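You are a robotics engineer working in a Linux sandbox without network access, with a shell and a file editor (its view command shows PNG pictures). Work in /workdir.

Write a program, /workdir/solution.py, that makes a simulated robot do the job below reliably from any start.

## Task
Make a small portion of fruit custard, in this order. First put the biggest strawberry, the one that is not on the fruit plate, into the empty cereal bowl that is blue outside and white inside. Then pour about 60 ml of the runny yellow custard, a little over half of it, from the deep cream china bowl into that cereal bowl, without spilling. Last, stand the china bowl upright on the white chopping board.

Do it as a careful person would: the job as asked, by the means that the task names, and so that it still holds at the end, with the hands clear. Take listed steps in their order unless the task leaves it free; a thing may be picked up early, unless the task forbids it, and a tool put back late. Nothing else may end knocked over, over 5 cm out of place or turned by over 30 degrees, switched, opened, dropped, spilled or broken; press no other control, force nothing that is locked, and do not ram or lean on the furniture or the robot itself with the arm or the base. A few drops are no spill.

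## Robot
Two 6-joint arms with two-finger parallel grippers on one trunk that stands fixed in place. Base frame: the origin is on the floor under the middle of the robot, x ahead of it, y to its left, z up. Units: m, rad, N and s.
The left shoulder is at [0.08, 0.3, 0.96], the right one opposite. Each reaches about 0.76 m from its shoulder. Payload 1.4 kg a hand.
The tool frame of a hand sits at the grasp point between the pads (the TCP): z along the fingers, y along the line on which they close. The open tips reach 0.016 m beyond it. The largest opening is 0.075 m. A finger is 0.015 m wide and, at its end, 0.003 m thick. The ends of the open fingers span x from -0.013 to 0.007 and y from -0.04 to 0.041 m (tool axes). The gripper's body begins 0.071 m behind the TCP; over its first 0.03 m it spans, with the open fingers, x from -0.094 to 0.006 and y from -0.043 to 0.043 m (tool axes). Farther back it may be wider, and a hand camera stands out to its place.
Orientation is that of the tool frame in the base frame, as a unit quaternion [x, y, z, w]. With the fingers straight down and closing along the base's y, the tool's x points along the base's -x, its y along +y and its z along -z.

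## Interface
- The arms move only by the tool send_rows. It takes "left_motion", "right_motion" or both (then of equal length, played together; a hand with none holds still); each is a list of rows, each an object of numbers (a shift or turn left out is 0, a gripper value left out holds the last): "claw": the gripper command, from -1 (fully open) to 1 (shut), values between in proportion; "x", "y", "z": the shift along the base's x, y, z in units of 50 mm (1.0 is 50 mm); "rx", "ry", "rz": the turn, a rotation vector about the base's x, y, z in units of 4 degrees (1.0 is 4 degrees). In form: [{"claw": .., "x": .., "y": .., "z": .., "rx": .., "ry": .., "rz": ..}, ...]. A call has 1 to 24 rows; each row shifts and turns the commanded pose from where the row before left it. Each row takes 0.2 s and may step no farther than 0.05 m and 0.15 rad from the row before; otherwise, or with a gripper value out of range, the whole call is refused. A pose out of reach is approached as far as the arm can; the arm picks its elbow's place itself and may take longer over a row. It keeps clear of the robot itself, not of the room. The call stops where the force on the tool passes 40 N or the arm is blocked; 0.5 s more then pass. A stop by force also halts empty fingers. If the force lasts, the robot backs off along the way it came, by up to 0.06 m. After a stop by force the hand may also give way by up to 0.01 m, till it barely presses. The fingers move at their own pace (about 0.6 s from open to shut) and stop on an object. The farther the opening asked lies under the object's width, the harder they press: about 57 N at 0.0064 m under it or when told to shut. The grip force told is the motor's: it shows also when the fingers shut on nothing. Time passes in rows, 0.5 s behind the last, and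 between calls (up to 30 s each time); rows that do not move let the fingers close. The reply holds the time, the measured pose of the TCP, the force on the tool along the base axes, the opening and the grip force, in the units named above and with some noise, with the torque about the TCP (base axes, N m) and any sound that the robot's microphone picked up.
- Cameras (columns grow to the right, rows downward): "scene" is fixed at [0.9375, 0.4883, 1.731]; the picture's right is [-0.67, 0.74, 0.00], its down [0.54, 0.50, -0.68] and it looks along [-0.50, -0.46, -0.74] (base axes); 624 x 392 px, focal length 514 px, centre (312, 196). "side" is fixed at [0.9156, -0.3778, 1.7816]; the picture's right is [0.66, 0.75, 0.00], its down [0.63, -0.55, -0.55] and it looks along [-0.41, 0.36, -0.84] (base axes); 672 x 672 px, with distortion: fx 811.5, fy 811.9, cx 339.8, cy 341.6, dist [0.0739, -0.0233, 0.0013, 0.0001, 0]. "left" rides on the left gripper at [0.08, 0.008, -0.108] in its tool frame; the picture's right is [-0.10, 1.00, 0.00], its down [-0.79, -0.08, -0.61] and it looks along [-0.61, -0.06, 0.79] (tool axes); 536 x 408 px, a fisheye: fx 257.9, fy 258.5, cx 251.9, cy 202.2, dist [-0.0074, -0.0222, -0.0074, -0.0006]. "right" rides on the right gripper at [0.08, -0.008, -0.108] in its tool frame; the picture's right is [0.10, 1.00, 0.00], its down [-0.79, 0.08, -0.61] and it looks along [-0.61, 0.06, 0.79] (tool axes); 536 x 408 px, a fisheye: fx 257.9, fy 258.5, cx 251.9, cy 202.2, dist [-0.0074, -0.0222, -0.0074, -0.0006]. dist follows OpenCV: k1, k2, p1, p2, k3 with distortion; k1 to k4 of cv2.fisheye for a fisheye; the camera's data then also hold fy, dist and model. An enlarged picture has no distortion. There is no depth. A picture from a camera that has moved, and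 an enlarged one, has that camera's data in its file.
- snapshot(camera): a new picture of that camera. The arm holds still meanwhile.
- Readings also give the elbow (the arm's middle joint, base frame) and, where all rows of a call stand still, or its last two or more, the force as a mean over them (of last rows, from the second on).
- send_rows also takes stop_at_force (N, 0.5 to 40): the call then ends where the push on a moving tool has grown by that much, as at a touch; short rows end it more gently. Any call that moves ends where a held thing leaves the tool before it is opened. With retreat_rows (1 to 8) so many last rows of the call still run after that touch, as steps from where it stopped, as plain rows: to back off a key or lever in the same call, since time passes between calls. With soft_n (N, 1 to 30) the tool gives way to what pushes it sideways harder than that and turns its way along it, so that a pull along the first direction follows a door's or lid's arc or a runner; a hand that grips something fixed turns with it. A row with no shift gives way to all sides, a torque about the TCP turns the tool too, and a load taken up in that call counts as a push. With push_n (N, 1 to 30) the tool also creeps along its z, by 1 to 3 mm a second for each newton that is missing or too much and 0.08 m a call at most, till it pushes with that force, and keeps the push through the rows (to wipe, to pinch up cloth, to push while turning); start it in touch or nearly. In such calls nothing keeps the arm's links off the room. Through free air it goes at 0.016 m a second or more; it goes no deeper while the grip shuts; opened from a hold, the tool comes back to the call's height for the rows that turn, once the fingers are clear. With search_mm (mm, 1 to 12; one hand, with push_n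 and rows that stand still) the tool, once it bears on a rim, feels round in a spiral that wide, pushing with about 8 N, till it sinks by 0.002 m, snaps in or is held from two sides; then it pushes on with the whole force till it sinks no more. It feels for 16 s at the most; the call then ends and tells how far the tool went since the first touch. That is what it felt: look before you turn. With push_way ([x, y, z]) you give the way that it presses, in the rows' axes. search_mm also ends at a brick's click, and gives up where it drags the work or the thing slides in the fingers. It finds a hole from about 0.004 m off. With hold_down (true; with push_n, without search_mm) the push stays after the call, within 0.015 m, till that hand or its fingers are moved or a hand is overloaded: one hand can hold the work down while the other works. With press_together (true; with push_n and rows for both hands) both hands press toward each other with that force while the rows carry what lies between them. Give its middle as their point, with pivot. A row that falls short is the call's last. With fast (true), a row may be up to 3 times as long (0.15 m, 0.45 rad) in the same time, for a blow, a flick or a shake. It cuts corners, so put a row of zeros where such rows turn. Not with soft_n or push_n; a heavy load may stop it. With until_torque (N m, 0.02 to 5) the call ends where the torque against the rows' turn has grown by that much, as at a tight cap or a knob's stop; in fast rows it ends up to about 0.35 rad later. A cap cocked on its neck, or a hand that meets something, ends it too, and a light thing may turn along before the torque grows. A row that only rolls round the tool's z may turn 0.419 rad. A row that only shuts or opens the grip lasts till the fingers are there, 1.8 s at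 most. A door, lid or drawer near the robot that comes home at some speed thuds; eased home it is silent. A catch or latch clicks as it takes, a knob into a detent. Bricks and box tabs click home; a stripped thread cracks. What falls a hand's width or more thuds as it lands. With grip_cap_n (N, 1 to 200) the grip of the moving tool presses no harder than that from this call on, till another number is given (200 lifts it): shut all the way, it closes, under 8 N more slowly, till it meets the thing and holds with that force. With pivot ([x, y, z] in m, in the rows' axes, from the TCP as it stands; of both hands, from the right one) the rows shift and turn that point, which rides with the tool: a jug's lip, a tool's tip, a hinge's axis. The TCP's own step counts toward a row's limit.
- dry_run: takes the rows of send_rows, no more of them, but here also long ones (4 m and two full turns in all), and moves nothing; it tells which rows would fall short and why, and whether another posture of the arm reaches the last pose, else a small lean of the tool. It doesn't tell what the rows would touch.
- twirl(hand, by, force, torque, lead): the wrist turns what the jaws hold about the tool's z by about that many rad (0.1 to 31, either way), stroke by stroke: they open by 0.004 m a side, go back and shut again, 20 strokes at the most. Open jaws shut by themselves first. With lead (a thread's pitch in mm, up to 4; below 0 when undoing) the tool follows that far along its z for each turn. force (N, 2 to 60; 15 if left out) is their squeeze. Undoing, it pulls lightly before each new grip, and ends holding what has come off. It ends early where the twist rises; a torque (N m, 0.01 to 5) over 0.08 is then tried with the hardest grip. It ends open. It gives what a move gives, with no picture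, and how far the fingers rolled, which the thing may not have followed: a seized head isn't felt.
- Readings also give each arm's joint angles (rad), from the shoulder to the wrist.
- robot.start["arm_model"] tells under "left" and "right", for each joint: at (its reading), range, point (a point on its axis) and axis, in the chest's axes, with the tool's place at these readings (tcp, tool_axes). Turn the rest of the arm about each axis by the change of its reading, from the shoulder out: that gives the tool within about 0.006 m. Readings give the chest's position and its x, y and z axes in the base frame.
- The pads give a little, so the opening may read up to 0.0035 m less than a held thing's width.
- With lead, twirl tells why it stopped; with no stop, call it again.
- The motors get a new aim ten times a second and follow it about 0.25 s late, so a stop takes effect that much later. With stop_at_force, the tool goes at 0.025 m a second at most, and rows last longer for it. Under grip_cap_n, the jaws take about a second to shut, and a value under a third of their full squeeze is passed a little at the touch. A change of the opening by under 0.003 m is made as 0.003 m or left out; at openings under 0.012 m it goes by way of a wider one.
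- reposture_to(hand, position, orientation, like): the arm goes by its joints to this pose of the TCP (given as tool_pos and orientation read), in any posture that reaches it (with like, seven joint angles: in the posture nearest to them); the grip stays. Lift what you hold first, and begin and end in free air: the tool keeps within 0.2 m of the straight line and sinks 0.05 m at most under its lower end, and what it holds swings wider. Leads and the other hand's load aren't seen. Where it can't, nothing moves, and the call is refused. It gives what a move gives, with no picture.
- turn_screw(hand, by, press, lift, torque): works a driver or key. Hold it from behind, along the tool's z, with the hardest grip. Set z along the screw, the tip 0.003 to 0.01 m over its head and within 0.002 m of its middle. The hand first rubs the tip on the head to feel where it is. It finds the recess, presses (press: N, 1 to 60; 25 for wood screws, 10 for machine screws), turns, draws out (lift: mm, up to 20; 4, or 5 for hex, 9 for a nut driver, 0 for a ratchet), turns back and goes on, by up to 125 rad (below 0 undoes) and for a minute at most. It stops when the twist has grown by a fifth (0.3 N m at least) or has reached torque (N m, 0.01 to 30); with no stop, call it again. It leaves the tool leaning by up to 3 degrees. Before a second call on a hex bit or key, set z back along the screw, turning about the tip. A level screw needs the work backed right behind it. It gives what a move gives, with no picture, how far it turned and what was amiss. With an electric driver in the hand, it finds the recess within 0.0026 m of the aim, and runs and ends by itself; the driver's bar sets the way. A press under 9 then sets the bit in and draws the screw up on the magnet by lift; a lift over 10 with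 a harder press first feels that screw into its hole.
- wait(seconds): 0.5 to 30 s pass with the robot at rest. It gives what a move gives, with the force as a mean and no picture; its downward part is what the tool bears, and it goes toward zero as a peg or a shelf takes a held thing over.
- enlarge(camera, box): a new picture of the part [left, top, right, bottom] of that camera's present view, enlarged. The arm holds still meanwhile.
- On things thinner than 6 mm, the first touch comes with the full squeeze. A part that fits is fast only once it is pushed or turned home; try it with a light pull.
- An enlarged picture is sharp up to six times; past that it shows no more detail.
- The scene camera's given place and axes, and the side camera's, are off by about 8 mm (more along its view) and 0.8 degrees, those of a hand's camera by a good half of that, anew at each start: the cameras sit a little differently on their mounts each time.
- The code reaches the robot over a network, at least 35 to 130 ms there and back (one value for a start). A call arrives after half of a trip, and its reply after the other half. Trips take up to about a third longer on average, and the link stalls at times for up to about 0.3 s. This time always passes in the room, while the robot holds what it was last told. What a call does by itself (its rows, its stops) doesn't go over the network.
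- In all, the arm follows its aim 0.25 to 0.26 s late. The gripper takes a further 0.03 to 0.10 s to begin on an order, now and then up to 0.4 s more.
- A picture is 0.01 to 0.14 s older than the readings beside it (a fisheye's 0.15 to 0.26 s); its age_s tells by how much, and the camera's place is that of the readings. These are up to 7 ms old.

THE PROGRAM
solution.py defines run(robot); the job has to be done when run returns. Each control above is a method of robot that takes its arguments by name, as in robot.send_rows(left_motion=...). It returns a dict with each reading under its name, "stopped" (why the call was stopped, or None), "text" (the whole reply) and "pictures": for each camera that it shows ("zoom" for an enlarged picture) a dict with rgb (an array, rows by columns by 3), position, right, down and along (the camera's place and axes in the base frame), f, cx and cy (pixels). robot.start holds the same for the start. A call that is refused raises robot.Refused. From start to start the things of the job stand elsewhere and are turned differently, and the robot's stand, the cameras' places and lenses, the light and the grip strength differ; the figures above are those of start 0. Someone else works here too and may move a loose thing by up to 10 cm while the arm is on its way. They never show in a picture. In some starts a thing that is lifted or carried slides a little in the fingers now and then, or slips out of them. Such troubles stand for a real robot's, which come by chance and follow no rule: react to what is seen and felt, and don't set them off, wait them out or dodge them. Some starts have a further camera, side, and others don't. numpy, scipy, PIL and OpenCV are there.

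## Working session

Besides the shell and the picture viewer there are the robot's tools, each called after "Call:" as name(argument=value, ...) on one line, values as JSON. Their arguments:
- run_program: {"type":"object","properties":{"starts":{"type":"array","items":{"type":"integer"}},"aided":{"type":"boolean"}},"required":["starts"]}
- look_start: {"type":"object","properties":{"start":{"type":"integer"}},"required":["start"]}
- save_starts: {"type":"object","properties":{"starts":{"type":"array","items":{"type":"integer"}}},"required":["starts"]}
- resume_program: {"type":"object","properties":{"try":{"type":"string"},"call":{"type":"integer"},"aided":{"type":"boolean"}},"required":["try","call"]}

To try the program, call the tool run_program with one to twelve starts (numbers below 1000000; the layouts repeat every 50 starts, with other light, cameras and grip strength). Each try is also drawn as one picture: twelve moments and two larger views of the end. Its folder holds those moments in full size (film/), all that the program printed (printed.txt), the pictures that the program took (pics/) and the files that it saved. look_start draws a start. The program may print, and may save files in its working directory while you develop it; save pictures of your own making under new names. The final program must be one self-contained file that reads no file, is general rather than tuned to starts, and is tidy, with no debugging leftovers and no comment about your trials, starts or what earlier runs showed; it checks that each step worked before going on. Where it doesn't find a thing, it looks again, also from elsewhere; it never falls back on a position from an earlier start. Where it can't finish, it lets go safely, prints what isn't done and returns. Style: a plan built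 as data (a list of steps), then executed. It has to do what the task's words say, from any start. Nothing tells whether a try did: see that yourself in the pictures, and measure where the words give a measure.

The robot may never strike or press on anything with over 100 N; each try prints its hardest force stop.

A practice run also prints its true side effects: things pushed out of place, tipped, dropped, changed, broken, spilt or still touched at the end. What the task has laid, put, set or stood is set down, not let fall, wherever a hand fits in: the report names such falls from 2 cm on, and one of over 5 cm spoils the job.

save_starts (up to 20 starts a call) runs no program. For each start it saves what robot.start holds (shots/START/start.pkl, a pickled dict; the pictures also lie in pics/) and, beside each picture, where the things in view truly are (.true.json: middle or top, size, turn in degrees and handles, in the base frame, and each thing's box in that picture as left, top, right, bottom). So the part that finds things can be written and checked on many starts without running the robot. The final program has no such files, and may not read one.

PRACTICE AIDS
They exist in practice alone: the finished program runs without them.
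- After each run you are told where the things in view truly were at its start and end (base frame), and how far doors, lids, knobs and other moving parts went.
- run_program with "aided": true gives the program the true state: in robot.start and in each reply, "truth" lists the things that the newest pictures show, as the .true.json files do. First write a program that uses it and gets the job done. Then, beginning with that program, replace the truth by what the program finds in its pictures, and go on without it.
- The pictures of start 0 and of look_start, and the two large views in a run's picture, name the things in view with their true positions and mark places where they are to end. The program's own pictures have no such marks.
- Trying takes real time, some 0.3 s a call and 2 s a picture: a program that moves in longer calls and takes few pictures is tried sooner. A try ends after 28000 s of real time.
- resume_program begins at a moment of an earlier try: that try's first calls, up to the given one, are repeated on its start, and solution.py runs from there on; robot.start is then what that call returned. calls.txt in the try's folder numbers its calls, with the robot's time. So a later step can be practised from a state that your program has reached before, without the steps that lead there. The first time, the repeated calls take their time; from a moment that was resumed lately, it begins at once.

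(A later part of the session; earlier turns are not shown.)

Call:
run_program(starts=[52378,558811,6900,45069,59834,22737,18614,17454,44005,44801,29630,128774], aided=true)

```text
start 52378: the program ran to its end; ended at 166 s after 137 calls; force stops 0; side effects: none; picture: runs/043_start52378/film.png
truly, at the start (base frame, m): big strawberry middle [0.413, -0.118, 0.918], turned -97.0 degrees; cereal bowl middle [0.613, -0.042, 0.934], turned 1.0 degrees; deep china bowl middle [0.446, -0.291, 0.926], turned -85.0 degrees; chopping board top [0.501, 0.277, 0.912], turned -106.0 degrees; chopping board middle [0.501, 0.277, 0.906], turned -106.0 degrees; top counter drawer middle [0.632, -0.25, 0.771], slid to 0.0 (shut 0.0, open 0.475); spoon middle [0.682, -0.315, 0.909], turned 85.0 degrees; kitchen scale tare button middle [0.708, 0.289, 0.919], slid to -0.0 (shut 0.0, open 0.002); baking cupboard door middle [0.434, 0.363, 0.506], turned to 0.0 degrees (shut 0.0, open 108.0); second counter drawer middle [0.632, -0.25, 0.629], slid to 0.0 (shut 0.0, open 0.475)
truly, at the end (base frame, m): big strawberry middle [0.587, -0.047, 0.923], turned -63.0 degrees; cereal bowl middle [0.613, -0.042, 0.934], turned 1.0 degrees; deep china bowl middle [0.468, 0.221, 0.938], turned -34.0 degrees; chopping board top [0.501, 0.277, 0.912], turned -106.0 degrees; chopping board middle [0.501, 0.277, 0.906], turned -106.0 degrees
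truly, parts that move: top counter drawer slides from 0 (shut) to 475 (open) mm: 0 at the start, 0 to 0 on the way, 0 at the end; kitchen scale tare button slides from 0 (shut) to 2 (open) mm: -0 at the start, -0 to -0 on the way, -0 at the end; baking cupboard door turns from 0 (shut) to 108 (open) degrees: 0 at the start, 0 to 0 on the way, 0 at the end; second counter drawer slides from 0 (shut) to 475 (open) mm: 0 at the start, 0 to 0 on the way, 0 at the end
Done, with about 58 ml of custard poured.

start 558811: the program ran to its end; ended at 408 s after 349 calls; force stops 0; side effects: none; picture: runs/043_start558811/film.png
truly, at the start (base frame, m): big strawberry middle [0.463, 0.007, 0.918], turned -122.0 degrees; cereal bowl middle [0.724, 0.017, 0.934], turned 79.0 degrees; deep china bowl middle [0.613, -0.214, 0.926], turned -54.0 degrees; chopping board top [0.583, 0.285, 0.912], turned 99.0 degrees; chopping board middle [0.583, 0.285, 0.906], turned 99.0 degrees; top counter drawer middle [0.682, -0.2, 0.771], slid to 0.0 (shut 0.0, open 0.475); spoon middle [0.732, -0.265, 0.909], turned 85.0 degrees; kitchen scale tare button middle [0.758, 0.339, 0.919], slid to -0.0 (shut 0.0, open 0.002); second counter drawer middle [0.682, -0.2, 0.629], slid to 0.0 (shut 0.0, open 0.475); baking cupboard door middle [0.484, 0.413, 0.506], turned to 0.0 degrees (shut 0.0, open 108.0)
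truly, at the end (base frame, m): big strawberry middle [0.704, -0.007, 0.926], turned -168.0 degrees; cereal bowl middle [0.691, 0.003, 0.934], turned 79.0 degrees; deep china bowl middle [0.561, 0.226, 0.938], turned -29.0 degrees; chopping board top [0.583, 0.285, 0.912], turned 99.0 degrees; chopping board middle [0.583, 0.285, 0.906], turned 99.0 degrees; spoon middle [0.732, -0.265, 0.909], turned 85.0 degrees; kitchen scale tare button middle [0.758, 0.339, 0.919], slid to -0.0 (shut 0.0, open 0.002); top counter drawer middle [0.682, -0.2, 0.771], slid to 0.0 (shut 0.0, open 0.475)
truly, parts that move: top counter drawer slides from 0 (shut) to 475 (open) mm: 0 at the start, 0 to 0 on the way, 0 at the end; kitchen scale tare button slides from 0 (shut) to 2 (open) mm: -0 at the start, -0 to -0 on the way, -0 at the end; second counter drawer slides from 0 (shut) to 475 (open) mm: 0 at the start, 0 to 0 on the way, 0 at the end; baking cupboard door turns from 0 (shut) to 108 (open) degrees: 0 at the start, 0 to 0 on the way, 0 at the end
Trouble while trying to pour 60 ml of custard into the cereal bowl: the right hand cannot reach over the cereal bowl.
Done, with about 56 ml of custard poured.

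start 6900: the program ran to its end; ended at 288 s after 243 calls; force stops 0; side effects: none; picture: runs/043_start6900/film.png
truly, at the start (base frame, m): big strawberry middle [0.505, -0.17, 0.918], turned -6.0 degrees; cereal bowl middle [0.646, -0.075, 0.934], turned 9.0 degrees; deep china bowl middle [0.555, -0.327, 0.926], turned -87.0 degrees; chopping board top [0.566, 0.301, 0.912], turned -70.0 degrees; chopping board middle [0.566, 0.301, 0.906], turned -70.0 degrees; top counter drawer middle [0.682, -0.25, 0.771], slid to 0.0 (shut 0.0, open 0.475); spoon middle [0.732, -0.315, 0.909], turned 85.0 degrees; second counter drawer middle [0.682, -0.25, 0.629], slid to 0.0 (shut 0.0, open 0.475); baking cupboard door middle [0.484, 0.363, 0.506], turned to 0.0 degrees (shut 0.0, open 108.0); glass sugar bowl middle [0.82, -0.188, 0.926], turned -90.0 degrees
truly, at the end (base frame, m): big strawberry middle [0.667, -0.076, 0.927], turned -43.0 degrees; cereal bowl middle [0.646, -0.075, 0.934], turned 9.0 degrees; deep china bowl middle [0.589, 0.244, 0.938], turned -44.0 degrees; chopping board top [0.566, 0.301, 0.912], turned -70.0 degrees; chopping board middle [0.566, 0.301, 0.906], turned -70.0 degrees; spoon middle [0.732, -0.315, 0.909], turned 85.0 degrees; top counter drawer middle [0.682, -0.25, 0.771], slid to 0.0 (shut 0.0, open 0.475)
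truly, parts that move: top counter drawer slides from 0 (shut) to 475 (open) mm: 0 at the start, 0 to 0 on the way, 0 at the end; second counter drawer slides from 0 (shut) to 475 (open) mm: 0 at the start, 0 to 0 on the way, 0 at the end; baking cupboard door turns from 0 (shut) to 108 (open) degrees: 0 at the start, 0 to 0 on the way, 0 at the end; kitchen scale tare button slides from 0 (shut) to 2 (open) mm: -0 at the start, -0 to -0 on the way, -0 at the end
Trouble while trying to pour 60 ml of custard into the cereal bowl: the china bowl has slid too far in the fingers.
Done, with about 58 ml of custard poured.

start 45069: the program ran to its end; ended at 214 s after 168 calls; force stops 0; side effects: none; picture: runs/043_start45069/film.png
truly, at the start (base frame, m): big strawberry middle [0.449, -0.061, 0.918], turned -171.0 degrees; cereal bowl middle [0.669, -0.08, 0.934], turned 84.0 degrees; deep china bowl middle [0.529, -0.371, 0.926], turned 52.0 degrees; chopping board top [0.554, 0.222, 0.912], turned -87.0 degrees; chopping board middle [0.554, 0.222, 0.906], turned -87.0 degrees; top counter drawer middle [0.632, -0.3, 0.771], slid to 0.0 (shut 0.0, open 0.475); spoon middle [0.682, -0.365, 0.909], turned 85.0 degrees; baking cupboard door middle [0.434, 0.313, 0.506], turned to 0.0 degrees (shut 0.0, open 108.0); kitchen scale tare button middle [0.708, 0.239, 0.919], slid to -0.0 (shut 0.0, open 0.002); second counter drawer middle [0.632, -0.3, 0.629], slid to 0.0 (shut 0.0, open 0.475)
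truly, at the end (base frame, m): big strawberry middle [0.688, -0.078, 0.926], turned 165.0 degrees; cereal bowl middle [0.669, -0.08, 0.934], turned 84.0 degrees; deep china bowl middle [0.54, 0.164, 0.938], turned 96.0 degrees; chopping board top [0.554, 0.222, 0.912], turned -87.0 degrees; chopping board middle [0.554, 0.222, 0.906], turned -87.0 degrees; spoon middle [0.682, -0.365, 0.909], turned 85.0 degrees; top counter drawer middle [0.632, -0.3, 0.771], slid to 0.0 (shut 0.0, open 0.475)
truly, parts that move: top counter drawer slides from 0 (shut) to 475 (open) mm: 0 at the start, 0 to 0 on the way, 0 at the end; baking cupboard door turns from 0 (shut) to 108 (open) degrees: 0 at the start, 0 to 0 on the way, 0 at the end; kitchen scale tare button slides from 0 (shut) to 2 (open) mm: -0 at the start, -0 to -0 on the way, -0 at the end; second counter drawer slides from 0 (shut) to 475 (open) mm: 0 at the start, 0 to 0 on the way, 0 at the end
Done, with about 63 ml of custard poured.

start 59834: the program ran to its end; ended at 205 s after 177 calls; force stops 0; side effects: spilled 5 ml or g; something was spilt; picture: runs/043_start59834/film.png
truly, at the start (base frame, m): big strawberry middle [0.554, -0.024, 0.918], turned 160.0 degrees; cereal bowl middle [0.546, -0.15, 0.934], turned 179.0 degrees; deep china bowl middle [0.527, -0.304, 0.926], turned -7.0 degrees; chopping board top [0.51, 0.264, 0.912], turned 78.0 degrees; chopping board middle [0.51, 0.264, 0.906], turned 78.0 degrees; top counter drawer middle [0.632, -0.3, 0.771], slid to 0.0 (shut 0.0, open 0.475); spoon middle [0.682, -0.365, 0.909], turned 85.0 degrees; baking cupboard door middle [0.434, 0.313, 0.506], turned to 0.0 degrees (shut 0.0, open 108.0); kitchen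 scale tare button middle [0.708, 0.239, 0.919], slid to -0.0 (shut 0.0, open 0.002); second counter drawer middle [0.632, -0.3, 0.629], slid to 0.0 (shut 0.0, open 0.475)
truly, at the end (base frame, m): big strawberry middle [0.547, -0.154, 0.926], turned 176.0 degrees; cereal bowl middle [0.547, -0.152, 0.934], turned 178.0 degrees; deep china bowl middle [0.517, 0.203, 0.938], turned 26.0 degrees; chopping board top [0.51, 0.264, 0.912], turned 78.0 degrees; chopping board middle [0.51, 0.264, 0.906], turned 78.0 degrees; spoon middle [0.682, -0.365, 0.909], turned 85.0 degrees; top counter drawer middle [0.632, -0.3, 0.771], slid to 0.0 (shut 0.0, open 0.475)
truly, parts that move: top counter drawer slides from 0 (shut) to 475 (open) mm: 0 at the start, 0 to 0 on the way, 0 at the end; baking cupboard door turns from 0 (shut) to 108 (open) degrees: 0 at the start, 0 to 0 on the way, 0 at the end; kitchen scale tare button slides from 0 (shut) to 2 (open) mm: -0 at the start, -0 to -0 on the way, -0 at the end; second counter drawer slides from 0 (shut) to 475 (open) mm: 0 at the start, 0 to 0 on the way, 0 at the end
Trouble while trying to pour 60 ml of custard into the cereal bowl: the china bowl has slid too far in the fingers.
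Done, with about 56 ml of custard poured.

start 22737: the program ran to its end; ended at 223 s after 186 calls; force stops 0; side effects: none; picture: runs/043_start22737/film.png
truly, at the start (base frame, m): big strawberry middle [0.496, 0.068, 0.918], turned 42.0 degrees; cereal bowl middle [0.601, -0.057, 0.934], turned -2.0 degrees; deep china bowl middle [0.454, -0.266, 0.926], turned -61.0 degrees; chopping board top [0.512, 0.349, 0.912], turned 90.0 degrees; chopping board middle [0.512, 0.349, 0.906], turned 90.0 degrees; top counter drawer middle [0.632, -0.25, 0.771], slid to 0.0 (shut 0.0, open 0.475); spoon middle [0.682, -0.315, 0.909], turned 85.0 degrees; kitchen scale tare button middle [0.708, 0.289, 0.919], slid to -0.0 (shut 0.0, open 0.002); baking cupboard door middle [0.434, 0.363, 0.506], turned to 0.0 degrees (shut 0.0, open 108.0); second counter drawer middle [0.632, -0.25, 0.629], slid to 0.0 (shut 0.0, open 0.475)
truly, at the end (base frame, m): big strawberry middle [0.609, -0.05, 0.926], turned 26.0 degrees; cereal bowl middle [0.601, -0.057, 0.934], turned -2.0 degrees; deep china bowl middle [0.505, 0.309, 0.938], turned 17.0 degrees; chopping board top [0.512, 0.349, 0.912], turned 90.0 degrees; chopping board middle [0.512, 0.349, 0.906], turned 90.0 degrees; spoon middle [0.682, -0.315, 0.909], turned 85.0 degrees; top counter drawer middle [0.632, -0.25, 0.771], slid to 0.0 (shut 0.0, open 0.475); kitchen scale tare button middle [0.708, 0.289, 0.919], slid to -0.0 (shut 0.0, open 0.002)
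truly, parts that move: top counter drawer slides from 0 (shut) to 475 (open) mm: 0 at the start, 0 to 0 on the way, 0 at the end; kitchen scale tare button slides from 0 (shut) to 2 (open) mm: -0 at the start, -0 to -0 on the way, -0 at the end; baking cupboard door turns from 0 (shut) to 108 (open) degrees: 0 at the start, 0 to 0 on the way, 0 at the end; second counter drawer slides from 0 (shut) to 475 (open) mm: 0 at the start, 0 to 0 on the way, 0 at the end
Done, with about 58 ml of custard poured.

start 18614: the program ran to its end; ended at 267 s after 219 calls; force stops 0; side effects: spilled 8 ml or g; something was spilt; picture: runs/043_start18614/film.png
truly, at the start (base frame, m): big strawberry middle [0.467, -0.027, 0.918], turned 27.0 degrees; cereal bowl middle [0.605, -0.088, 0.934], turned -3.0 degrees; deep china bowl middle [0.544, -0.352, 0.926], turned -26.0 degrees; chopping board top [0.527, 0.185, 0.912], turned -103.0 degrees; chopping board middle [0.527, 0.185, 0.906], turned -103.0 degrees; top counter drawer middle [0.632, -0.25, 0.771], slid to 0.0 (shut 0.0, open 0.475); spoon middle [0.682, -0.315, 0.909], turned 85.0 degrees; kitchen scale tare button middle [0.708, 0.289, 0.919], slid to -0.0 (shut 0.0, open 0.002); baking cupboard door middle [0.434, 0.363, 0.506], turned to 0.0 degrees (shut 0.0, open 108.0); second counter drawer middle [0.632, -0.25, 0.629], slid to 0.0 (shut 0.0, open 0.475)
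truly, at the end (base frame, m): big strawberry middle [0.622, -0.074, 0.926], turned 6.0 degrees; cereal bowl middle [0.605, -0.088, 0.934], turned -3.0 degrees; deep china bowl middle [0.536, 0.126, 0.938], turned 35.0 degrees; chopping board top [0.527, 0.185, 0.912], turned -103.0 degrees; chopping board middle [0.527, 0.185, 0.906], turned -103.0 degrees; spoon middle [0.682, -0.315, 0.909], turned 85.0 degrees; top counter drawer middle [0.632, -0.25, 0.771], slid to 0.0 (shut 0.0, open 0.475)
truly, parts that move: top counter drawer slides from 0 (shut) to 475 (open) mm: 0 at the start, 0 to 0 on the way, 0 at the end; kitchen scale tare button slides from 0 (shut) to 2 (open) mm: -0 at the start, -0 to -0 on the way, -0 at the end; baking cupboard door turns from 0 (shut) to 108 (open) degrees: 0 at the start, 0 to 0 on the way, 0 at the end; second counter drawer slides from 0 (shut) to 475 (open) mm: 0 at the start, 0 to 0 on the way, 0 at the end
Trouble while trying to pour 60 ml of custard into the cereal bowl: the china bowl has slid too far in the fingers.
Done, with about 57 ml of custard poured.

start 17454: the program ran to its end; ended at 495 s after 447 calls; force stops 0; side effects: strawberry broken; picture: runs/043_start17454/film.png
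truly, at the start (base frame, m): big strawberry middle [0.422, -0.009, 0.918], turned -34.0 degrees; cereal bowl middle [0.592, -0.145, 0.934], turned -90.0 degrees; deep china bowl middle [0.495, -0.332, 0.926], turned 149.0 degrees; chopping board top [0.492, 0.227, 0.912], turned 69.0 degrees; chopping board middle [0.492, 0.227, 0.906], turned 69.0 degrees; top counter drawer middle [0.632, -0.3, 0.771], slid to 0.0 (shut 0.0, open 0.475); spoon middle [0.682, -0.365, 0.909], turned 85.0 degrees; baking cupboard door middle [0.434, 0.313, 0.506], turned to 0.0 degrees (shut 0.0, open 108.0); kitchen scale tare button middle [0.708, 0.239, 0.919], slid to -0.0 (shut 0.0, open 0.002); second counter drawer middle [0.632, -0.3, 0.629], slid to 0.0 (shut 0.0, open 0.475)
truly, at the end (base frame, m): big strawberry middle [0.606, -0.139, 0.926], turned -56.0 degrees; cereal bowl middle [0.592, -0.145, 0.934], turned -90.0 degrees; deep china bowl middle [0.499, 0.161, 0.938], turned -144.0 degrees; chopping board top [0.492, 0.227, 0.912], turned 69.0 degrees; chopping board middle [0.492, 0.227, 0.906], turned 69.0 degrees; spoon middle [0.682, -0.365, 0.909], turned 85.0 degrees; top counter drawer middle [0.632, -0.3, 0.771], slid to 0.0 (shut 0.0, open 0.475)
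truly, parts that move: top counter drawer slides from 0 (shut) to 475 (open) mm: 0 at the start, 0 to 0 on the way, 0 at the end; baking cupboard door turns from 0 (shut) to 108 (open) degrees: 0 at the start, 0 to 0 on the way, 0 at the end; kitchen scale tare button slides from 0 (shut) to 2 (open) mm: -0 at the start, -0 to -0 on the way, -0 at the end; second counter drawer slides from 0 (shut) to 475 (open) mm: 0 at the start, 0 to 0 on the way, 0 at the end
Trouble while trying to pour 60 ml of custard into the cereal bowl: the china bowl has slid too far in the fingers.
Trouble while trying to pour 60 ml of custard into the cereal bowl: the china bowl has slid too far in the fingers.
Trouble while trying to pour 60 ml of custard into the cereal bowl: the right arm was stopped: stopped in row 5 (right hand): the held thing left the tool; the commanded pose is now the measured one.
Trouble while trying to pour 60 ml of custard into the cereal bowl: the china bowl has slid too far in the fingers.
Done, with about 59 ml of custard poured.

start 44005: the program ran to its end; ended at 303 s after 260 calls; force stops 0; side effects: none; picture: runs/043_start44005/film.png
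truly, at the start (base frame, m): big strawberry middle [0.458, -0.155, 0.918], turned -51.0 degrees; cereal bowl middle [0.592, -0.095, 0.934], turned -90.0 degrees; deep china bowl middle [0.553, -0.36, 0.926], turned 1.0 degrees; chopping board top [0.521, 0.229, 0.912], turned -81.0 degrees; chopping board middle [0.521, 0.229, 0.906], turned -81.0 degrees; top counter drawer middle [0.632, -0.25, 0.771], slid to 0.0 (shut 0.0, open 0.475); spoon middle [0.682, -0.315, 0.909], turned 85.0 degrees; kitchen scale tare button middle [0.708, 0.289, 0.919], slid to -0.0 (shut 0.0, open 0.002); baking cupboard door middle [0.434, 0.363, 0.506], turned to 0.0 degrees (shut 0.0, open 108.0); second counter drawer middle [0.632, -0.25, 0.629], slid to 0.0 (shut 0.0, open 0.475)
truly, at the end (base frame, m): big strawberry middle [0.603, -0.086, 0.926], turned -47.0 degrees; cereal bowl middle [0.592, -0.095, 0.934], turned -90.0 degrees; deep china bowl middle [0.537, 0.171, 0.938], turned 39.0 degrees; chopping board top [0.521, 0.229, 0.912], turned -81.0 degrees; chopping board middle [0.521, 0.229, 0.906], turned -81.0 degrees; spoon middle [0.682, -0.315, 0.909], turned 85.0 degrees; top counter drawer middle [0.632, -0.25, 0.771], slid to 0.0 (shut 0.0, open 0.475); kitchen scale tare button middle [0.708, 0.289, 0.919], slid to -0.0 (shut 0.0, open 0.002)
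truly, parts that move: top counter drawer slides from 0 (shut) to 475 (open) mm: 0 at the start, 0 to 0 on the way, 0 at the end; kitchen scale tare button slides from 0 (shut) to 2 (open) mm: -0 at the start, -0 to -0 on the way, -0 at the end; baking cupboard door turns from 0 (shut) to 108 (open) degrees: 0 at the start, 0 to 0 on the way, 0 at the end; second counter drawer slides from 0 (shut) to 475 (open) mm: 0 at the start, 0 to 0 on the way, 0 at the end
Trouble while trying to pour 60 ml of custard into the cereal bowl: the china bowl has slid too far in the fingers.
Done, with about 56 ml of custard poured.

start 44801: the program ran to its end; ended at 197 s after 169 calls; force stops 0; side effects: none; picture: runs/043_start44801/film.png
truly, at the start (base frame, m): big strawberry middle [0.46, -0.085, 0.918], turned -75.0 degrees; cereal bowl middle [0.623, -0.147, 0.934], turned 85.0 degrees; deep china bowl middle [0.572, -0.378, 0.926], turned 6.0 degrees; chopping board top [0.476, 0.165, 0.912], turned -81.0 degrees; chopping board middle [0.476, 0.165, 0.906], turned -81.0 degrees; top counter drawer middle [0.632, -0.3, 0.771], slid to 0.0 (shut 0.0, open 0.475); spoon middle [0.682, -0.365, 0.909], turned 85.0 degrees; baking cupboard door middle [0.434, 0.313, 0.506], turned to 0.0 degrees (shut 0.0, open 108.0); kitchen scale tare button middle [0.708, 0.239, 0.919], slid to -0.0 (shut 0.0, open 0.002); second counter drawer middle [0.632, -0.3, 0.629], slid to 0.0 (shut 0.0, open 0.475)
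truly, at the end (base frame, m): big strawberry middle [0.642, -0.141, 0.926], turned -88.0 degrees; cereal bowl middle [0.623, -0.147, 0.934], turned 85.0 degrees; deep china bowl middle [0.513, 0.11, 0.938], turned 59.0 degrees; chopping board top [0.476, 0.165, 0.912], turned -81.0 degrees; chopping board middle [0.476, 0.165, 0.906], turned -81.0 degrees; spoon middle [0.682, -0.365, 0.909], turned 85.0 degrees; top counter drawer middle [0.632, -0.3, 0.771], slid to 0.0 (shut 0.0, open 0.475)
truly, parts that move: top counter drawer slides from 0 (shut) to 475 (open) mm: 0 at the start, 0 to 0 on the way, 0 at the end; baking cupboard door turns from 0 (shut) to 108 (open) degrees: 0 at the start, 0 to 0 on the way, 0 at the end; kitchen scale tare button slides from 0 (shut) to 2 (open) mm: -0 at the start, -0 to -0 on the way, -0 at the end; second counter drawer slides from 0 (shut) to 475 (open) mm: 0 at the start, 0 to 0 on the way, 0 at the end
Done, with about 63 ml of custard poured.

start 29630: the program ran to its end; ended at 160 s after 136 calls; force stops 0; side effects: none; picture: runs/043_start29630/film.png
truly, at the start (base frame, m): big strawberry middle [0.434, -0.055, 0.918], turned -169.0 degrees; cereal bowl middle [0.586, -0.104, 0.934], turned 166.0 degrees; deep china bowl middle [0.556, -0.391, 0.926], turned 130.0 degrees; chopping board top [0.516, 0.156, 0.912], turned 91.0 degrees; chopping board middle [0.516, 0.156, 0.906], turned 91.0 degrees; top counter drawer middle [0.632, -0.3, 0.771], slid to 0.0 (shut 0.0, open 0.475); spoon middle [0.682, -0.365, 0.909], turned 85.0 degrees; baking cupboard door middle [0.434, 0.313, 0.506], turned to 0.0 degrees (shut 0.0, open 108.0); second counter drawer middle [0.632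, -0.3, 0.629], slid to 0.0 (shut 0.0, open 0.475)
truly, at the end (base frame, m): big strawberry middle [0.598, -0.105, 0.926], turned 177.0 degrees; cereal bowl middle [0.586, -0.104, 0.934], turned 166.0 degrees; deep china bowl middle [0.538, 0.088, 0.938], turned -175.0 degrees; chopping board top [0.516, 0.156, 0.912], turned 91.0 degrees; chopping board middle [0.516, 0.156, 0.906], turned 91.0 degrees; spoon middle [0.682, -0.365, 0.909], turned 85.0 degrees; top counter drawer middle [0.632, -0.3, 0.771], slid to 0.0 (shut 0.0, open 0.475)
truly, parts that move: top counter drawer slides from 0 (shut) to 475 (open) mm: 0 at the start, 0 to 0 on the way, 0 at the end; baking cupboard door turns from 0 (shut) to 108 (open) degrees: 0 at the start, 0 to 0 on the way, 0 at the end; second counter drawer slides from 0 (shut) to 475 (open) mm: 0 at the start, 0 to 0 on the way, 0 at the end
Done, with about 58 ml of custard poured.

start 128774: the program ran to its end; ended at 158 s after 120 calls; force stops 0; side effects: none; picture: runs/043_start128774/film.png
truly, at the start (base frame, m): big strawberry middle [0.442, -0.148, 0.918], turned -83.0 degrees; cereal bowl middle [0.574, -0.057, 0.934], turned -22.0 degrees; deep china bowl middle [0.504, -0.251, 0.926], turned -86.0 degrees; chopping board top [0.499, 0.29, 0.912], turned -112.0 degrees; chopping board middle [0.499, 0.29, 0.906], turned -112.0 degrees; top counter drawer middle [0.632, -0.25, 0.771], slid to 0.0 (shut 0.0, open 0.475); spoon middle [0.682, -0.315, 0.909], turned 85.0 degrees; kitchen scale tare button middle [0.708, 0.289, 0.919], slid to -0.0 (shut 0.0, open 0.002); baking cupboard door middle [0.434, 0.363, 0.506], turned to 0.0 degrees (shut 0.0, open 108.0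); second counter drawer middle [0.632, -0.25, 0.629], slid to 0.0 (shut 0.0, open 0.475)
truly, at the end (base frame, m): big strawberry middle [0.585, -0.044, 0.926], turned -18.0 degrees; cereal bowl middle [0.574, -0.057, 0.934], turned -22.0 degrees; deep china bowl middle [0.494, 0.232, 0.938], turned -41.0 degrees; chopping board top [0.499, 0.29, 0.912], turned -112.0 degrees; chopping board middle [0.499, 0.29, 0.906], turned -112.0 degrees; spoon middle [0.682, -0.315, 0.909], turned 85.0 degrees; top counter drawer middle [0.632, -0.25, 0.771], slid to 0.0 (shut 0.0, open 0.475); kitchen scale tare button middle [0.708, 0.289, 0.919], slid to -0.0 (shut 0.0, open 0.002)
truly, parts that move: top counter drawer slides from 0 (shut) to 475 (open) mm: 0 at the start, 0 to 0 on the way, 0 at the end; kitchen scale tare button slides from 0 (shut) to 2 (open) mm: -0 at the start, -0 to -0 on the way, -0 at the end; baking cupboard door turns from 0 (shut) to 108 (open) degrees: 0 at the start, 0 to 0 on the way, 0 at the end; second counter drawer slides from 0 (shut) to 475 (open) mm: 0 at the start, 0 to 0 on the way, 0 at the end
Done, with about 56 ml of custard poured.
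```

```bash
cd /workdir; sed -n '/STEP pour/,/STEP stand/p' runs/043_start59834/log.txt | grep -v "find_\|level_by\|swing\|fit_\|custard_in" | cut -c1-230 | head -70
```

```text
  57.6 STEP pour 60 ml of custard into the cereal bowl call 43
  58.6   before open [274.5 -298.2 1021.3] w 0.0485  TRUE big straw [547.0 -154.0 926.0] tilt 0  TRUE china [527.0 -304.0 926.0] tilt 0  TRUE cereal bowl [547.0 -152.0 934.0] tilt 0
  60.7     rim_grip_pose [503.1 -343.3 935.0] pitch 58 roll 19 rel [-23.0 -43.3 -16.0]
  63.8   settle (calls 49-49) right to [435.4 -336.7 1015.0] miss [1.2 -0.5 -0.3] [ 0.2 -0.  -0.1] elbow 2.25
  63.8     rim_grip_pose [503.6 -347.9 935.0] pitch 58 roll 19 rel [-23.5 -43.0 -16.0]
  67.3   settle (calls 53-54) right to [473.0 -344.6 991.0] miss [1.5 -1.1 2.5] [-0.1 -0.7 -0.2] elbow 2.21
  67.3     rim_grip_pose [503.5 -348.5 935.0] pitch 58 roll 19 rel [-23.5 -43.0 -16.0]
  69.1   settle (calls 58-58) right to [472.9 -345.2 991.0] miss [2.2 -0.5 1.9] [-0.2 -0.4 -0.1] elbow 2.21
  72.2   come_down (calls 59-60) miss [1.0 0.2 1.1]
  73.8    WIDTH call 61 send_rows 0.0383 -> 0.0066 [0.5042, -0.3481, 0.9437]
  73.8   shut (calls 61-61) right at [504.2 -348.1 935.3] width 0.0066 force 59.7 TRUE big straw [547.0 -154.0 926.0] tilt 0 TRUE china [525.0 -304.0 927.0] tilt 4
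  76.6    MOVED china [-6.0 0.0 -1.0] call 63 send_rows hand [0.4972, -0.3482, 0.9449]
  82.7    WIDTH call 67 send_rows 0.0066 -> 0.0043 [0.5181, -0.3494, 1.0302]
  82.7   settle (calls 67-67) right to [513.3 -349.0 1021.9] miss [4.8 -0.4 -0.1] [ 0.1 -0.5  0. ] elbow 1.97
  86.2   settle (calls 70-71) right to [555.3 -255.6 1022.0] miss [0.6 0.1 1.3] [0.1 0.1 0.2] elbow 1.80
  86.2   aim (calls 68-74) LOOSE grip [15.2 45.5 10.3] [-0.823  0.26  -0.505] target [552.4 -156.7 968.0] yaw 63 lip 45 lean [ 0.8  1.7 -1.4] TRUE cereal bowl [547.0 -152.0 934.0] tilt 0
  86.2     standing_pose [502.2 -347.4 956.9] pitch 60 roll 15 rel 
  87.9   settle (calls 75-75) right to [555.4 -255.5 1040.4] miss [1.5 0.2 -2.4] [-0.   0.2  0.1] elbow 1.73
  91.2   settle (calls 76-77) right to [512.6 -348.5 1043.9] miss [0.4 0.9 -1.3] [-0.   0.3  0. ] elbow 1.91
  94.8    WIDTH call 79 send_rows 0.0043 -> 0.004 [0.5011, -0.3486, 0.9913]
  95.8   settle (calls 79-80) right to [502.2 -347.4 974.9] miss [-0.4 -0.9 -0.7] [-0.1 -0.3 -0.2] elbow 2.18
 101.5   touch_down (calls 81-86) z-h 17 13 7 3 0 0 0 TRUE china [537.0 -304.0 926.0] tilt 2
 101.5   before open [505.8 -348.4 957.2] w 0.0040  TRUE big straw [547.0 -154.0 926.0] tilt 0  TRUE china [537.0 -304.0 926.0] tilt 2  TRUE cereal bowl [547.0 -152.0 934.0] tilt 0
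 102.5    WIDTH call 87 send_rows 0.004 -> 0.034 [0.5099, -0.3478, 0.9718]
 104.7   settle (calls 88-88) right to [483.9 -346.0 997.2] miss [3.9 -0.4 1.1] [ 0.3 -1.   0. ] elbow 2.21
 108.4   before open [276.3 -301.2 1026.1] w 0.0340  TRUE big straw [547.0 -154.0 926.0] tilt 0  TRUE china [538.0 -304.0 926.0] tilt 0  TRUE cereal bowl [547.0 -152.0 934.0] tilt 0
 110.0    WIDTH call 93 send_rows 0.034 -> 0.038 [0.276, -0.3005, 1.0346]
 110.0     rim_grip_pose [514.0 -343.9 935.0] pitch 58 roll 19 rel [-23.1 -43.2 -16.0]
 113.2   settle (calls 95-95) right to [446.4 -337.4 1015.0] miss [0.5 1.0 -0.1] [-0.1 -0.3  0.2] elbow 2.23
 113.2     rim_grip_pose [514.5 -350.1 935.0] pitch 58 roll 19 rel [-23.7 -42.9 -16.0]
 116.4   settle (calls 99-100) right to [483.9 -346.8 991.0] miss [1.0 -0.9 1.4] [-0.1 -0.1 -0.4] elbow 2.17
 116.4     rim_grip_pose [515.5 -348.6 935.0] pitch 58 roll 19 rel [-23.5 -43.0 -16.0]
 118.0   settle (calls 104-104) right to [484.9 -345.3 991.0] miss [0.5 -0.8 1.4] [ 0.2 -0.4 -0.3] elbow 2.17
 121.1   come_down (calls 105-106) miss [1.4 0.1 1.1]
 122.5    WIDTH call 107 send_rows 0.038 -> 0.0073 [0.5165, -0.3487, 0.9442]
 122.5   shut (calls 107-107) right at [516.5 -348.7 935.4] width 0.0073 force 59.6 TRUE big straw [547.0 -154.0 926.0] tilt 0 TRUE china [536.0 -305.0 927.0] tilt 3
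 125.2    MOVED china [-5.0 0.0 -1.0] call 109 send_rows hand [0.5106, -0.349, 0.9455]
 131.3   settle (calls 113-113) right to [527.4 -350.2 1021.8] miss [3.4 -0.6 0.1] [-0.1 -0.4 -0.1] elbow 1.93
 134.7   settle (calls 116-117) right to [551.7 -260.7 1022.0] miss [0.4 1.5 0.6] [ 0.2 -0.2  0.3] elbow 1.82
 136.6   settle (calls 121-121) right to [560.7 -255.8 1027.8] miss [-0.1 1.8 1.4] [ 0.2 -0.1  0.2] elbow 1.72
 136.6   aim (calls 114-124) grip [2.5 50.7 1.7] [-0.79   0.273 -0.549] target [558.1 -156.3 968.0] yaw 63 lip 45 lean [ 0.8  1.7 -1.4] TRUE cereal bowl [547.0 -152.0 934.0] tilt 0
 141.2   gauge (calls 125-128) CUSTARD 100.4 POURED 0.0
 145.5   tip (calls 129-131) to 20.0 read 19.6 TRUE china [587.0 -209.0 1007.0] tilt 20
 153.3   tip (calls 132-136) to 38.6 read 37.8 TRUE china [588.0 -208.0 1022.0] tilt 39
 154.9    WIDTH call 137 send_rows 0.0073 -> 0.0066 [0.5725, -0.2392, 1.0706]
 156.5   tip (calls 138-138) to 26.6 read 28.5 TRUE china [588.0 -207.0 1019.0] tilt 32
 159.9    WIDTH call 140 send_rows 0.0066 -> 0.0063 [0.5752, -0.2494, 1.0509]
 162.7   tip (calls 140-142) to 0.0 read 1.9 TRUE china [571.0 -211.0 1013.0] tilt 5
 164.2   settle (calls 145-145) right to [560.3 -255.4 1027.1] miss [-0.9 0.9 1.6] [ 0.9 -0.1 -0.2] elbow 1.73
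 164.2   aim (calls 143-148) grip [3.1 50.5 2.1] [-0.762  0.271 -0.588] target [557.6 -155.9 968.0] yaw 63 lip 45 lean [ 0.8  1.7 -1.4] TRUE cereal bowl [547.0 -152.0 934.0] tilt 0
 168.8   gauge (calls 149-152) CUSTARD 44.2 POURED 56.1
 168.8 STEP result True
 168.8 STEP stand the china bowl on the chopping board call 154
```

```bash
cd /workdir; sed -n '/STEP pour/,/STEP stand/p' runs/043_start18614/log.txt | grep -v "find_\|level_by\|swing\|fit_\|custard_in" | cut -c1-230 | head -70
```

```text
  60.6 STEP pour 60 ml of custard into the cereal bowl call 43
  61.7   before open [275.4 -300.9 1026.2] w 0.0487  TRUE big straw [622.0 -74.0 926.0] tilt 0  TRUE china [544.0 -352.0 926.0] tilt 0  TRUE cereal bowl [605.0 -88.0 934.0] tilt 0
  64.2     rim_grip_pose [515.2 -393.4 935.0] pitch 58 roll 19 rel [-27.6 -40.5 -16.0]
  67.7   settle (calls 49-49) right to [448.6 -379.7 1015.0] miss [1.1 0.2 1.1] [-0.  -0.5 -0.2] elbow 2.21
  67.7     rim_grip_pose [515.2 -392.2 935.0] pitch 58 roll 19 rel [-27.5 -40.6 -16.0]
  71.3   settle (calls 53-54) right to [485.0 -386.1 991.0] miss [1.6 -0.5 2.5] [ 0.1 -0.3 -0.2] elbow 2.12
  71.3     rim_grip_pose [515.7 -391.0 935.0] pitch 58 roll 19 rel [-27.4 -40.6 -16.0]
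  74.1   settle (calls 58-59) right to [485.5 -384.9 991.0] miss [1.1 -0.2 0.1] [-0.3 -0.  -0.1] elbow 2.13
  76.3   come_down (calls 60-60) miss [-0.6 0.5 1.3]
  77.9    WIDTH call 61 send_rows 0.0386 -> 0.0067 [0.5156, -0.3903, 0.9391]
  77.9    MOVED china [-3.0 3.0 1.0] call 61 send_rows hand [0.5156, -0.3903, 0.9391]
  77.9   shut (calls 61-61) right at [515.6 -390.3 936.7] width 0.0067 force 52.3 TRUE big straw [622.0 -74.0 926.0] tilt 0 TRUE china [541.0 -349.0 927.0] tilt 4
  80.8    MOVED china [-6.0 1.0 -1.0] call 63 send_rows hand [0.5101, -0.389, 0.9402]
  87.1    WIDTH call 67 send_rows 0.0067 -> 0.0026 [0.5288, -0.3932, 1.0265]
  87.1   settle (calls 67-67) right to [525.7 -391.5 1021.9] miss [3.1 -1.7 2.3] [ 0.3 -0.6 -0.2] elbow 1.88
  95.5   settle (calls 70-74) right to [633.9 -188.7 1022.0] miss [2.9 0.8 5.5] [ 0.1 -1.2  0.1] elbow 1.32 trail [2.6 -8.2 6.8] [2.2 0.3 7.3] [2.1 0.7 7.0] [3.1 0.7 5.8]
  95.5   aim (calls 68-77) LOOSE grip [22.0 42.7 14.2] [-0.795  0.313 -0.519] target [624.1 -90.2 968.0] yaw 63 lip 45 lean [ 0.8 -0.2 -1. ] TRUE cereal bowl [605.0 -88.0 934.0] tilt 0
  95.5     standing_pose [532.9 -398.1 962.4] pitch 59 roll 18 rel 
 100.7   settle (calls 78-81) right to [625.4 -190.1 1048.6] miss [0.3 -0.4 1.4] [-0.1  0.1  0.4] elbow 1.29 trail [2.2 1.6 -18.8] [-7.5 1.5 -14.3] [-4.2 0.1 -9.9]
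 105.8   settle (calls 82-83) right to [541.1 -399.8 1049.4] miss [-0.0 1.2 4.2] [ 0.4 -0.5  0.2] elbow 1.67
 110.4   settle (calls 85-86) right to [532.9 -398.1 980.4] miss [0.1 -0.5 0.8] [-0.2 -0.3  0.1] elbow 1.94
 116.3   touch_down (calls 87-92) z-h 19 14 9 5 4 3 3 TRUE china [561.0 -346.0 927.0] tilt 4
 116.3   before open [536.9 -399.2 965.4] w 0.0026  TRUE big straw [622.0 -74.0 926.0] tilt 0  TRUE china [561.0 -346.0 927.0] tilt 4  TRUE cereal bowl [605.0 -88.0 934.0] tilt 0
 117.3    WIDTH call 93 send_rows 0.0026 -> 0.0328 [0.539, -0.3983, 0.9705]
 119.5   settle (calls 94-94) right to [515.4 -394.7 1005.4] miss [4.7 1.4 2.2] [ 0.2 -1.2  0.4] elbow 1.98
 123.1   before open [272.6 -300.1 1031.0] w 0.0328  TRUE big straw [622.0 -74.0 926.0] tilt 0  TRUE china [563.0 -348.0 926.0] tilt 0  TRUE cereal bowl [605.0 -88.0 934.0] tilt 0
 124.7    WIDTH call 99 send_rows 0.0328 -> 0.0377 [0.2726, -0.2999, 1.0345]
 124.7     rim_grip_pose [535.0 -389.3 935.0] pitch 58 roll 19 rel [-27.1 -40.8 -16.0]
 128.0   settle (calls 101-101) right to [468.2 -376.7 1015.0] miss [-0.1 -0.2 -1.9] [-0.4  0.2 -0.1] elbow 2.13
 128.0     rim_grip_pose [535.2 -387.2 935.0] pitch 58 roll 19 rel [-26.9 -41.0 -16.0]
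 131.4   settle (calls 105-106) right to [504.9 -381.6 991.0] miss [2.0 -0.4 1.2] [ 0.  -0.4  0. ] elbow 2.06
 131.4     rim_grip_pose [535.2 -388.4 935.0] pitch 58 roll 19 rel [-27.0 -40.9 -16.0]
 133.1   settle (calls 110-110) right to [504.9 -382.8 991.0] miss [2.2 0.5 1.8] [ 0.2 -0.3  0.2] elbow 2.06
 136.3   come_down (calls 111-112) miss [-0.4 -0.4 0.1]
 137.8    WIDTH call 113 send_rows 0.0377 -> 0.007 [0.5344, -0.3885, 0.9369]
 137.8    MOVED china [-3.0 2.0 2.0] call 113 send_rows hand [0.5344, -0.3885, 0.9369]
 137.8   shut (calls 113-113) right at [534.4 -388.5 934.6] width 0.0070 force 52.3 TRUE big straw [622.0 -74.0 926.0] tilt 0 TRUE china [560.0 -346.0 928.0] tilt 6
 140.6    MOVED china [-4.0 0.0 0.0] call 115 send_rows hand [0.5306, -0.3884, 0.9381]
 148.7   settle (calls 119-121) right to [540.6 -390.4 1022.2] miss [-0.7 0.5 4.5] [-0.1 -0.3 -0. ] elbow 1.81 trail [6.7 -0.9 1.3] [2.0 0.4 8.5]
 153.3    WIDTH call 124 send_rows 0.007 -> 0.0067 [0.6057, -0.2095, 1.0206]
 154.1    WIDTH call 125 send_rows 0.0067 -> 0.0064 [0.6095, -0.2002, 1.0248]
 154.1   settle (calls 124-125) right to [609.4 -200.6 1022.0] miss [0.1 0.4 0.5] [ 0.2 -0.   0.4] elbow 1.49
 156.9   settle (calls 129-130) right to [622.4 -191.9 1030.8] miss [1.2 0.5 2.4] [0.1 0.2 0.1] elbow 1.12
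 156.9   aim (calls 122-133) grip [3.1 50.4 1.9] [-0.749  0.249 -0.614] target [612.3 -92.7 968.0] yaw 63 lip 45 lean [ 1.  -0.3 -1.3] TRUE cereal bowl [605.0 -88.0 934.0] tilt 0
 162.2   gauge (calls 134-137) CUSTARD 96.2 POURED 0.0
 166.6   tip (calls 138-140) to 20.0 read 18.9 TRUE china [647.0 -139.0 1006.0] tilt 19
 174.8   tip (calls 141-145) to 39.8 read 39.5 TRUE china [642.0 -136.0 1026.0] tilt 39
 177.9    hold read 40.4 want 39.8 w 0.0064  TRUE china [643.0 -138.0 1027.0] tilt 40
 179.3    hold read 40.4 want 39.8 w 0.0064  TRUE china [643.0 -138.0 1027.0] tilt 40
 180.6    hold read 40.4 want 39.8 w 0.0064  TRUE china [643.0 -138.0 1027.0] tilt 40
 182.2   tip (calls 150-150) to 27.8 read 29.2 TRUE china [641.0 -136.0 1035.0] tilt 29
 188.6   tip (calls 152-154) to 0.0 read 1.9 TRUE china [629.0 -141.0 1018.0] tilt 2
 190.1   settle (calls 157-157) right to [622.0 -193.7 1028.9] miss [-0.3 -1.5 -0.2] [ 0.5  0.1 -0.4] elbow 1.18
 190.1   aim (calls 155-160) grip [3.0 50.4 1.8] [-0.75   0.251 -0.613] target [612.2 -94.4 968.0] yaw 63 lip 45 lean [ 1.  -0.3 -1.3] TRUE cereal bowl [605.0 -88.0 934.0] tilt 0
 194.9   gauge (calls 161-164) CUSTARD 44.6 POURED 51.6
 199.4   tip (calls 165-167) to 20.0 read 18.1 TRUE china [648.0 -140.0 1004.0] tilt 18
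 209.1   tip (calls 168-173) to 42.0 read 40.2 TRUE china [641.0 -138.0 1026.0] tilt 40
 212.0    hold read 42.4 want 42.0 w 0.0064  TRUE china [644.0 -139.0 1028.0] tilt 42
 213.3    hold read 42.3 want 42.0 w 0.0064  TRUE china [644.0 -139.0 1027.0] tilt 42
 214.6    hold read 42.3 want 42.0 w 0.0064  TRUE china [644.0 -139.0 1027.0] tilt 42
 216.2   tip (calls 178-178) to 30.0 read 31.2 TRUE china [640.0 -138.0 1029.0] tilt 31
 222.5   tip (calls 180-182) to 0.0 read 1.8 TRUE china [629.0 -144.0 1017.0] tilt 3
 224.0   settle (calls 185-185) right to [621.6 -195.6 1028.8] miss [0.4 0.1 0.7] [ 0.5 -0.2 -0.8] elbow 1.19
 224.0   aim (calls 183-188) grip [3.0 50.4 1.8] [-0.753  0.246 -0.61 ] target [612.1 -96.4 968.0] yaw 63 lip 45 lean [ 1.  -0.3 -1.3] TRUE cereal bowl [605.0 -88.0 934.0] tilt 0
 229.0   gauge (calls 189-192) CUSTARD 38.8 POURED 57.5
 229.0 STEP result True
 229.0 STEP stand the china bowl on the chopping board call 194
```

```bash
cd /workdir; sed -n '/STEP put/,/STEP pour/p' runs/043_start17454/log.txt | grep -v "level_by\|swing\|fit_\|custard_in\|scene\|side" | cut -c1-260 | head -70
```

```text
   0.0 STEP put the strawberry into the cereal bowl call 2
   0.0   before open [307.1 -300.6 884.4] w 0.0749  TRUE big straw [422.0 -9.0 918.0] tilt 0  TRUE china [495.0 -332.0 926.0] tilt 0  TRUE cereal bowl [592.0 -145.0 934.0] tilt 0
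   3.4     berry_grip_pose [412.3 -22.0 921.8] pitch 20 roll 0 rel [-1.1 -0.8 3.8]
   9.1   settle (calls 6-6) right to [412.3 -22.0 1006.8] miss [0.3 -0.1 0.1] [ 0.2 -0.2  0. ] elbow 0.97
   9.1      find_berry 007_right [417.2 0.5 920.1] tilt 0.0 sup 1.00 err [-4.8 9.5 2.1] truetilt 0
   9.1     berry_grip_pose [415.9 -0.5 921.6] pitch 25 roll 0 rel [-1.3 -1.1 3.6]
  11.1   settle (calls 9-9) right to [415.9 -0.5 1006.6] miss [1.3 0.6 -3.3] [-0.3  0.2 -0. ] elbow 1.01
  11.1      find_berry 010_right [415.3 -0.6 919.9] tilt 0.0 sup 1.00 err [-6.7 8.4 1.9] truetilt 0
  11.1     berry_grip_pose [414.0 -1.7 921.6] pitch 25 roll 0 rel [-1.3 -1.1 3.6]
  14.6   settle (calls 13-13) right to [414.0 -1.7 961.6] miss [-0.3 -0.5 2.0] [-0.1  0.   0.1] elbow 1.25
  14.6      find_berry 014_right [414.9 -4.2 919.1] tilt 0.0 sup 1.00 err [-7.1 4.8 1.1] truetilt 0
  14.6     berry_grip_pose [413.6 -5.2 921.6] pitch 25 roll 0 rel [-1.3 -1.1 3.6]
  17.5   settle (calls 17-17) right to [413.6 -5.2 961.6] miss [-0.8 0.7 -0.6] [ 0.  -0.1  0.2] elbow 1.27
  19.1   come_down (calls 18-18) miss [0.1 1.3 2.4]
  23.7    MOVED big straw [-4.0 2.0 0.0] call 19 send_rows hand [0.4133, -0.0048, 0.9275]
  23.7   shut (calls 19-19) right at [413.3 -4.8 922.4] width 0.0323 force 5.3 TRUE big straw [418.0 -7.0 918.0] tilt 0 TRUE china [495.0 -332.0 926.0] tilt 0
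  25.9    WIDTH call 20 send_rows 0.0323 -> 0.0327 [0.4126, -0.006, 1.0163]
  25.9     berry_release_pose [589.6 -156.1 933.1] pitch 34 roll 0 rel [5.6 1.5 -34.9]
  29.2   settle (calls 22-22) right to [536.6 -170.5 1033.0] miss [0.7 1.1 1.8] [-0.1 -0.2  0. ] elbow 0.96
  29.2      find_cereal 023_right [592.7 -142.1 974.1] tilt 4.2 sup 0.83 err [0.7 2.9 6.1] truetilt 0
  29.2     berry_release_pose [596.5 -144.8 933.1] pitch 34 roll 0 rel [5.5 1.6 -34.9]
  32.8   settle (calls 26-27) right to [543.7 -160.1 1033.0] miss [0.6 0.3 -2.6] [ 0.   0.4 -0.1] elbow 0.99
  36.9   come_down (calls 28-29) miss [1.0 -0.0 -1.7]
  36.9   before open [597.5 -144.8 931.4] w 0.0327  TRUE big straw [602.0 -142.0 928.0] tilt 12  TRUE china [495.0 -332.0 926.0] tilt 0  TRUE cereal bowl [592.0 -145.0 934.0] tilt 0
  37.7    MOVED big straw [4.0 3.0 -2.0] call 30 send_rows hand [0.5984, -0.144, 0.9401]
  51.7   shut (calls 38-38) left at [303.0 300.1 1005.0] width 0.0008 force 0.1 TRUE big straw [606.0 -139.0 926.0] tilt 0 TRUE china [495.0 -332.0 926.0] tilt 0
  55.7      find_cereal 040_left [590.8 -142.8 967.4] tilt 2.1 sup 0.99 err [-1.2 2.2 -0.6] truetilt 0
  55.7      berry_in 041_left True
  55.7 STEP result True
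  55.7 STEP pour 60 ml of custard into the cereal bowl call 41
```

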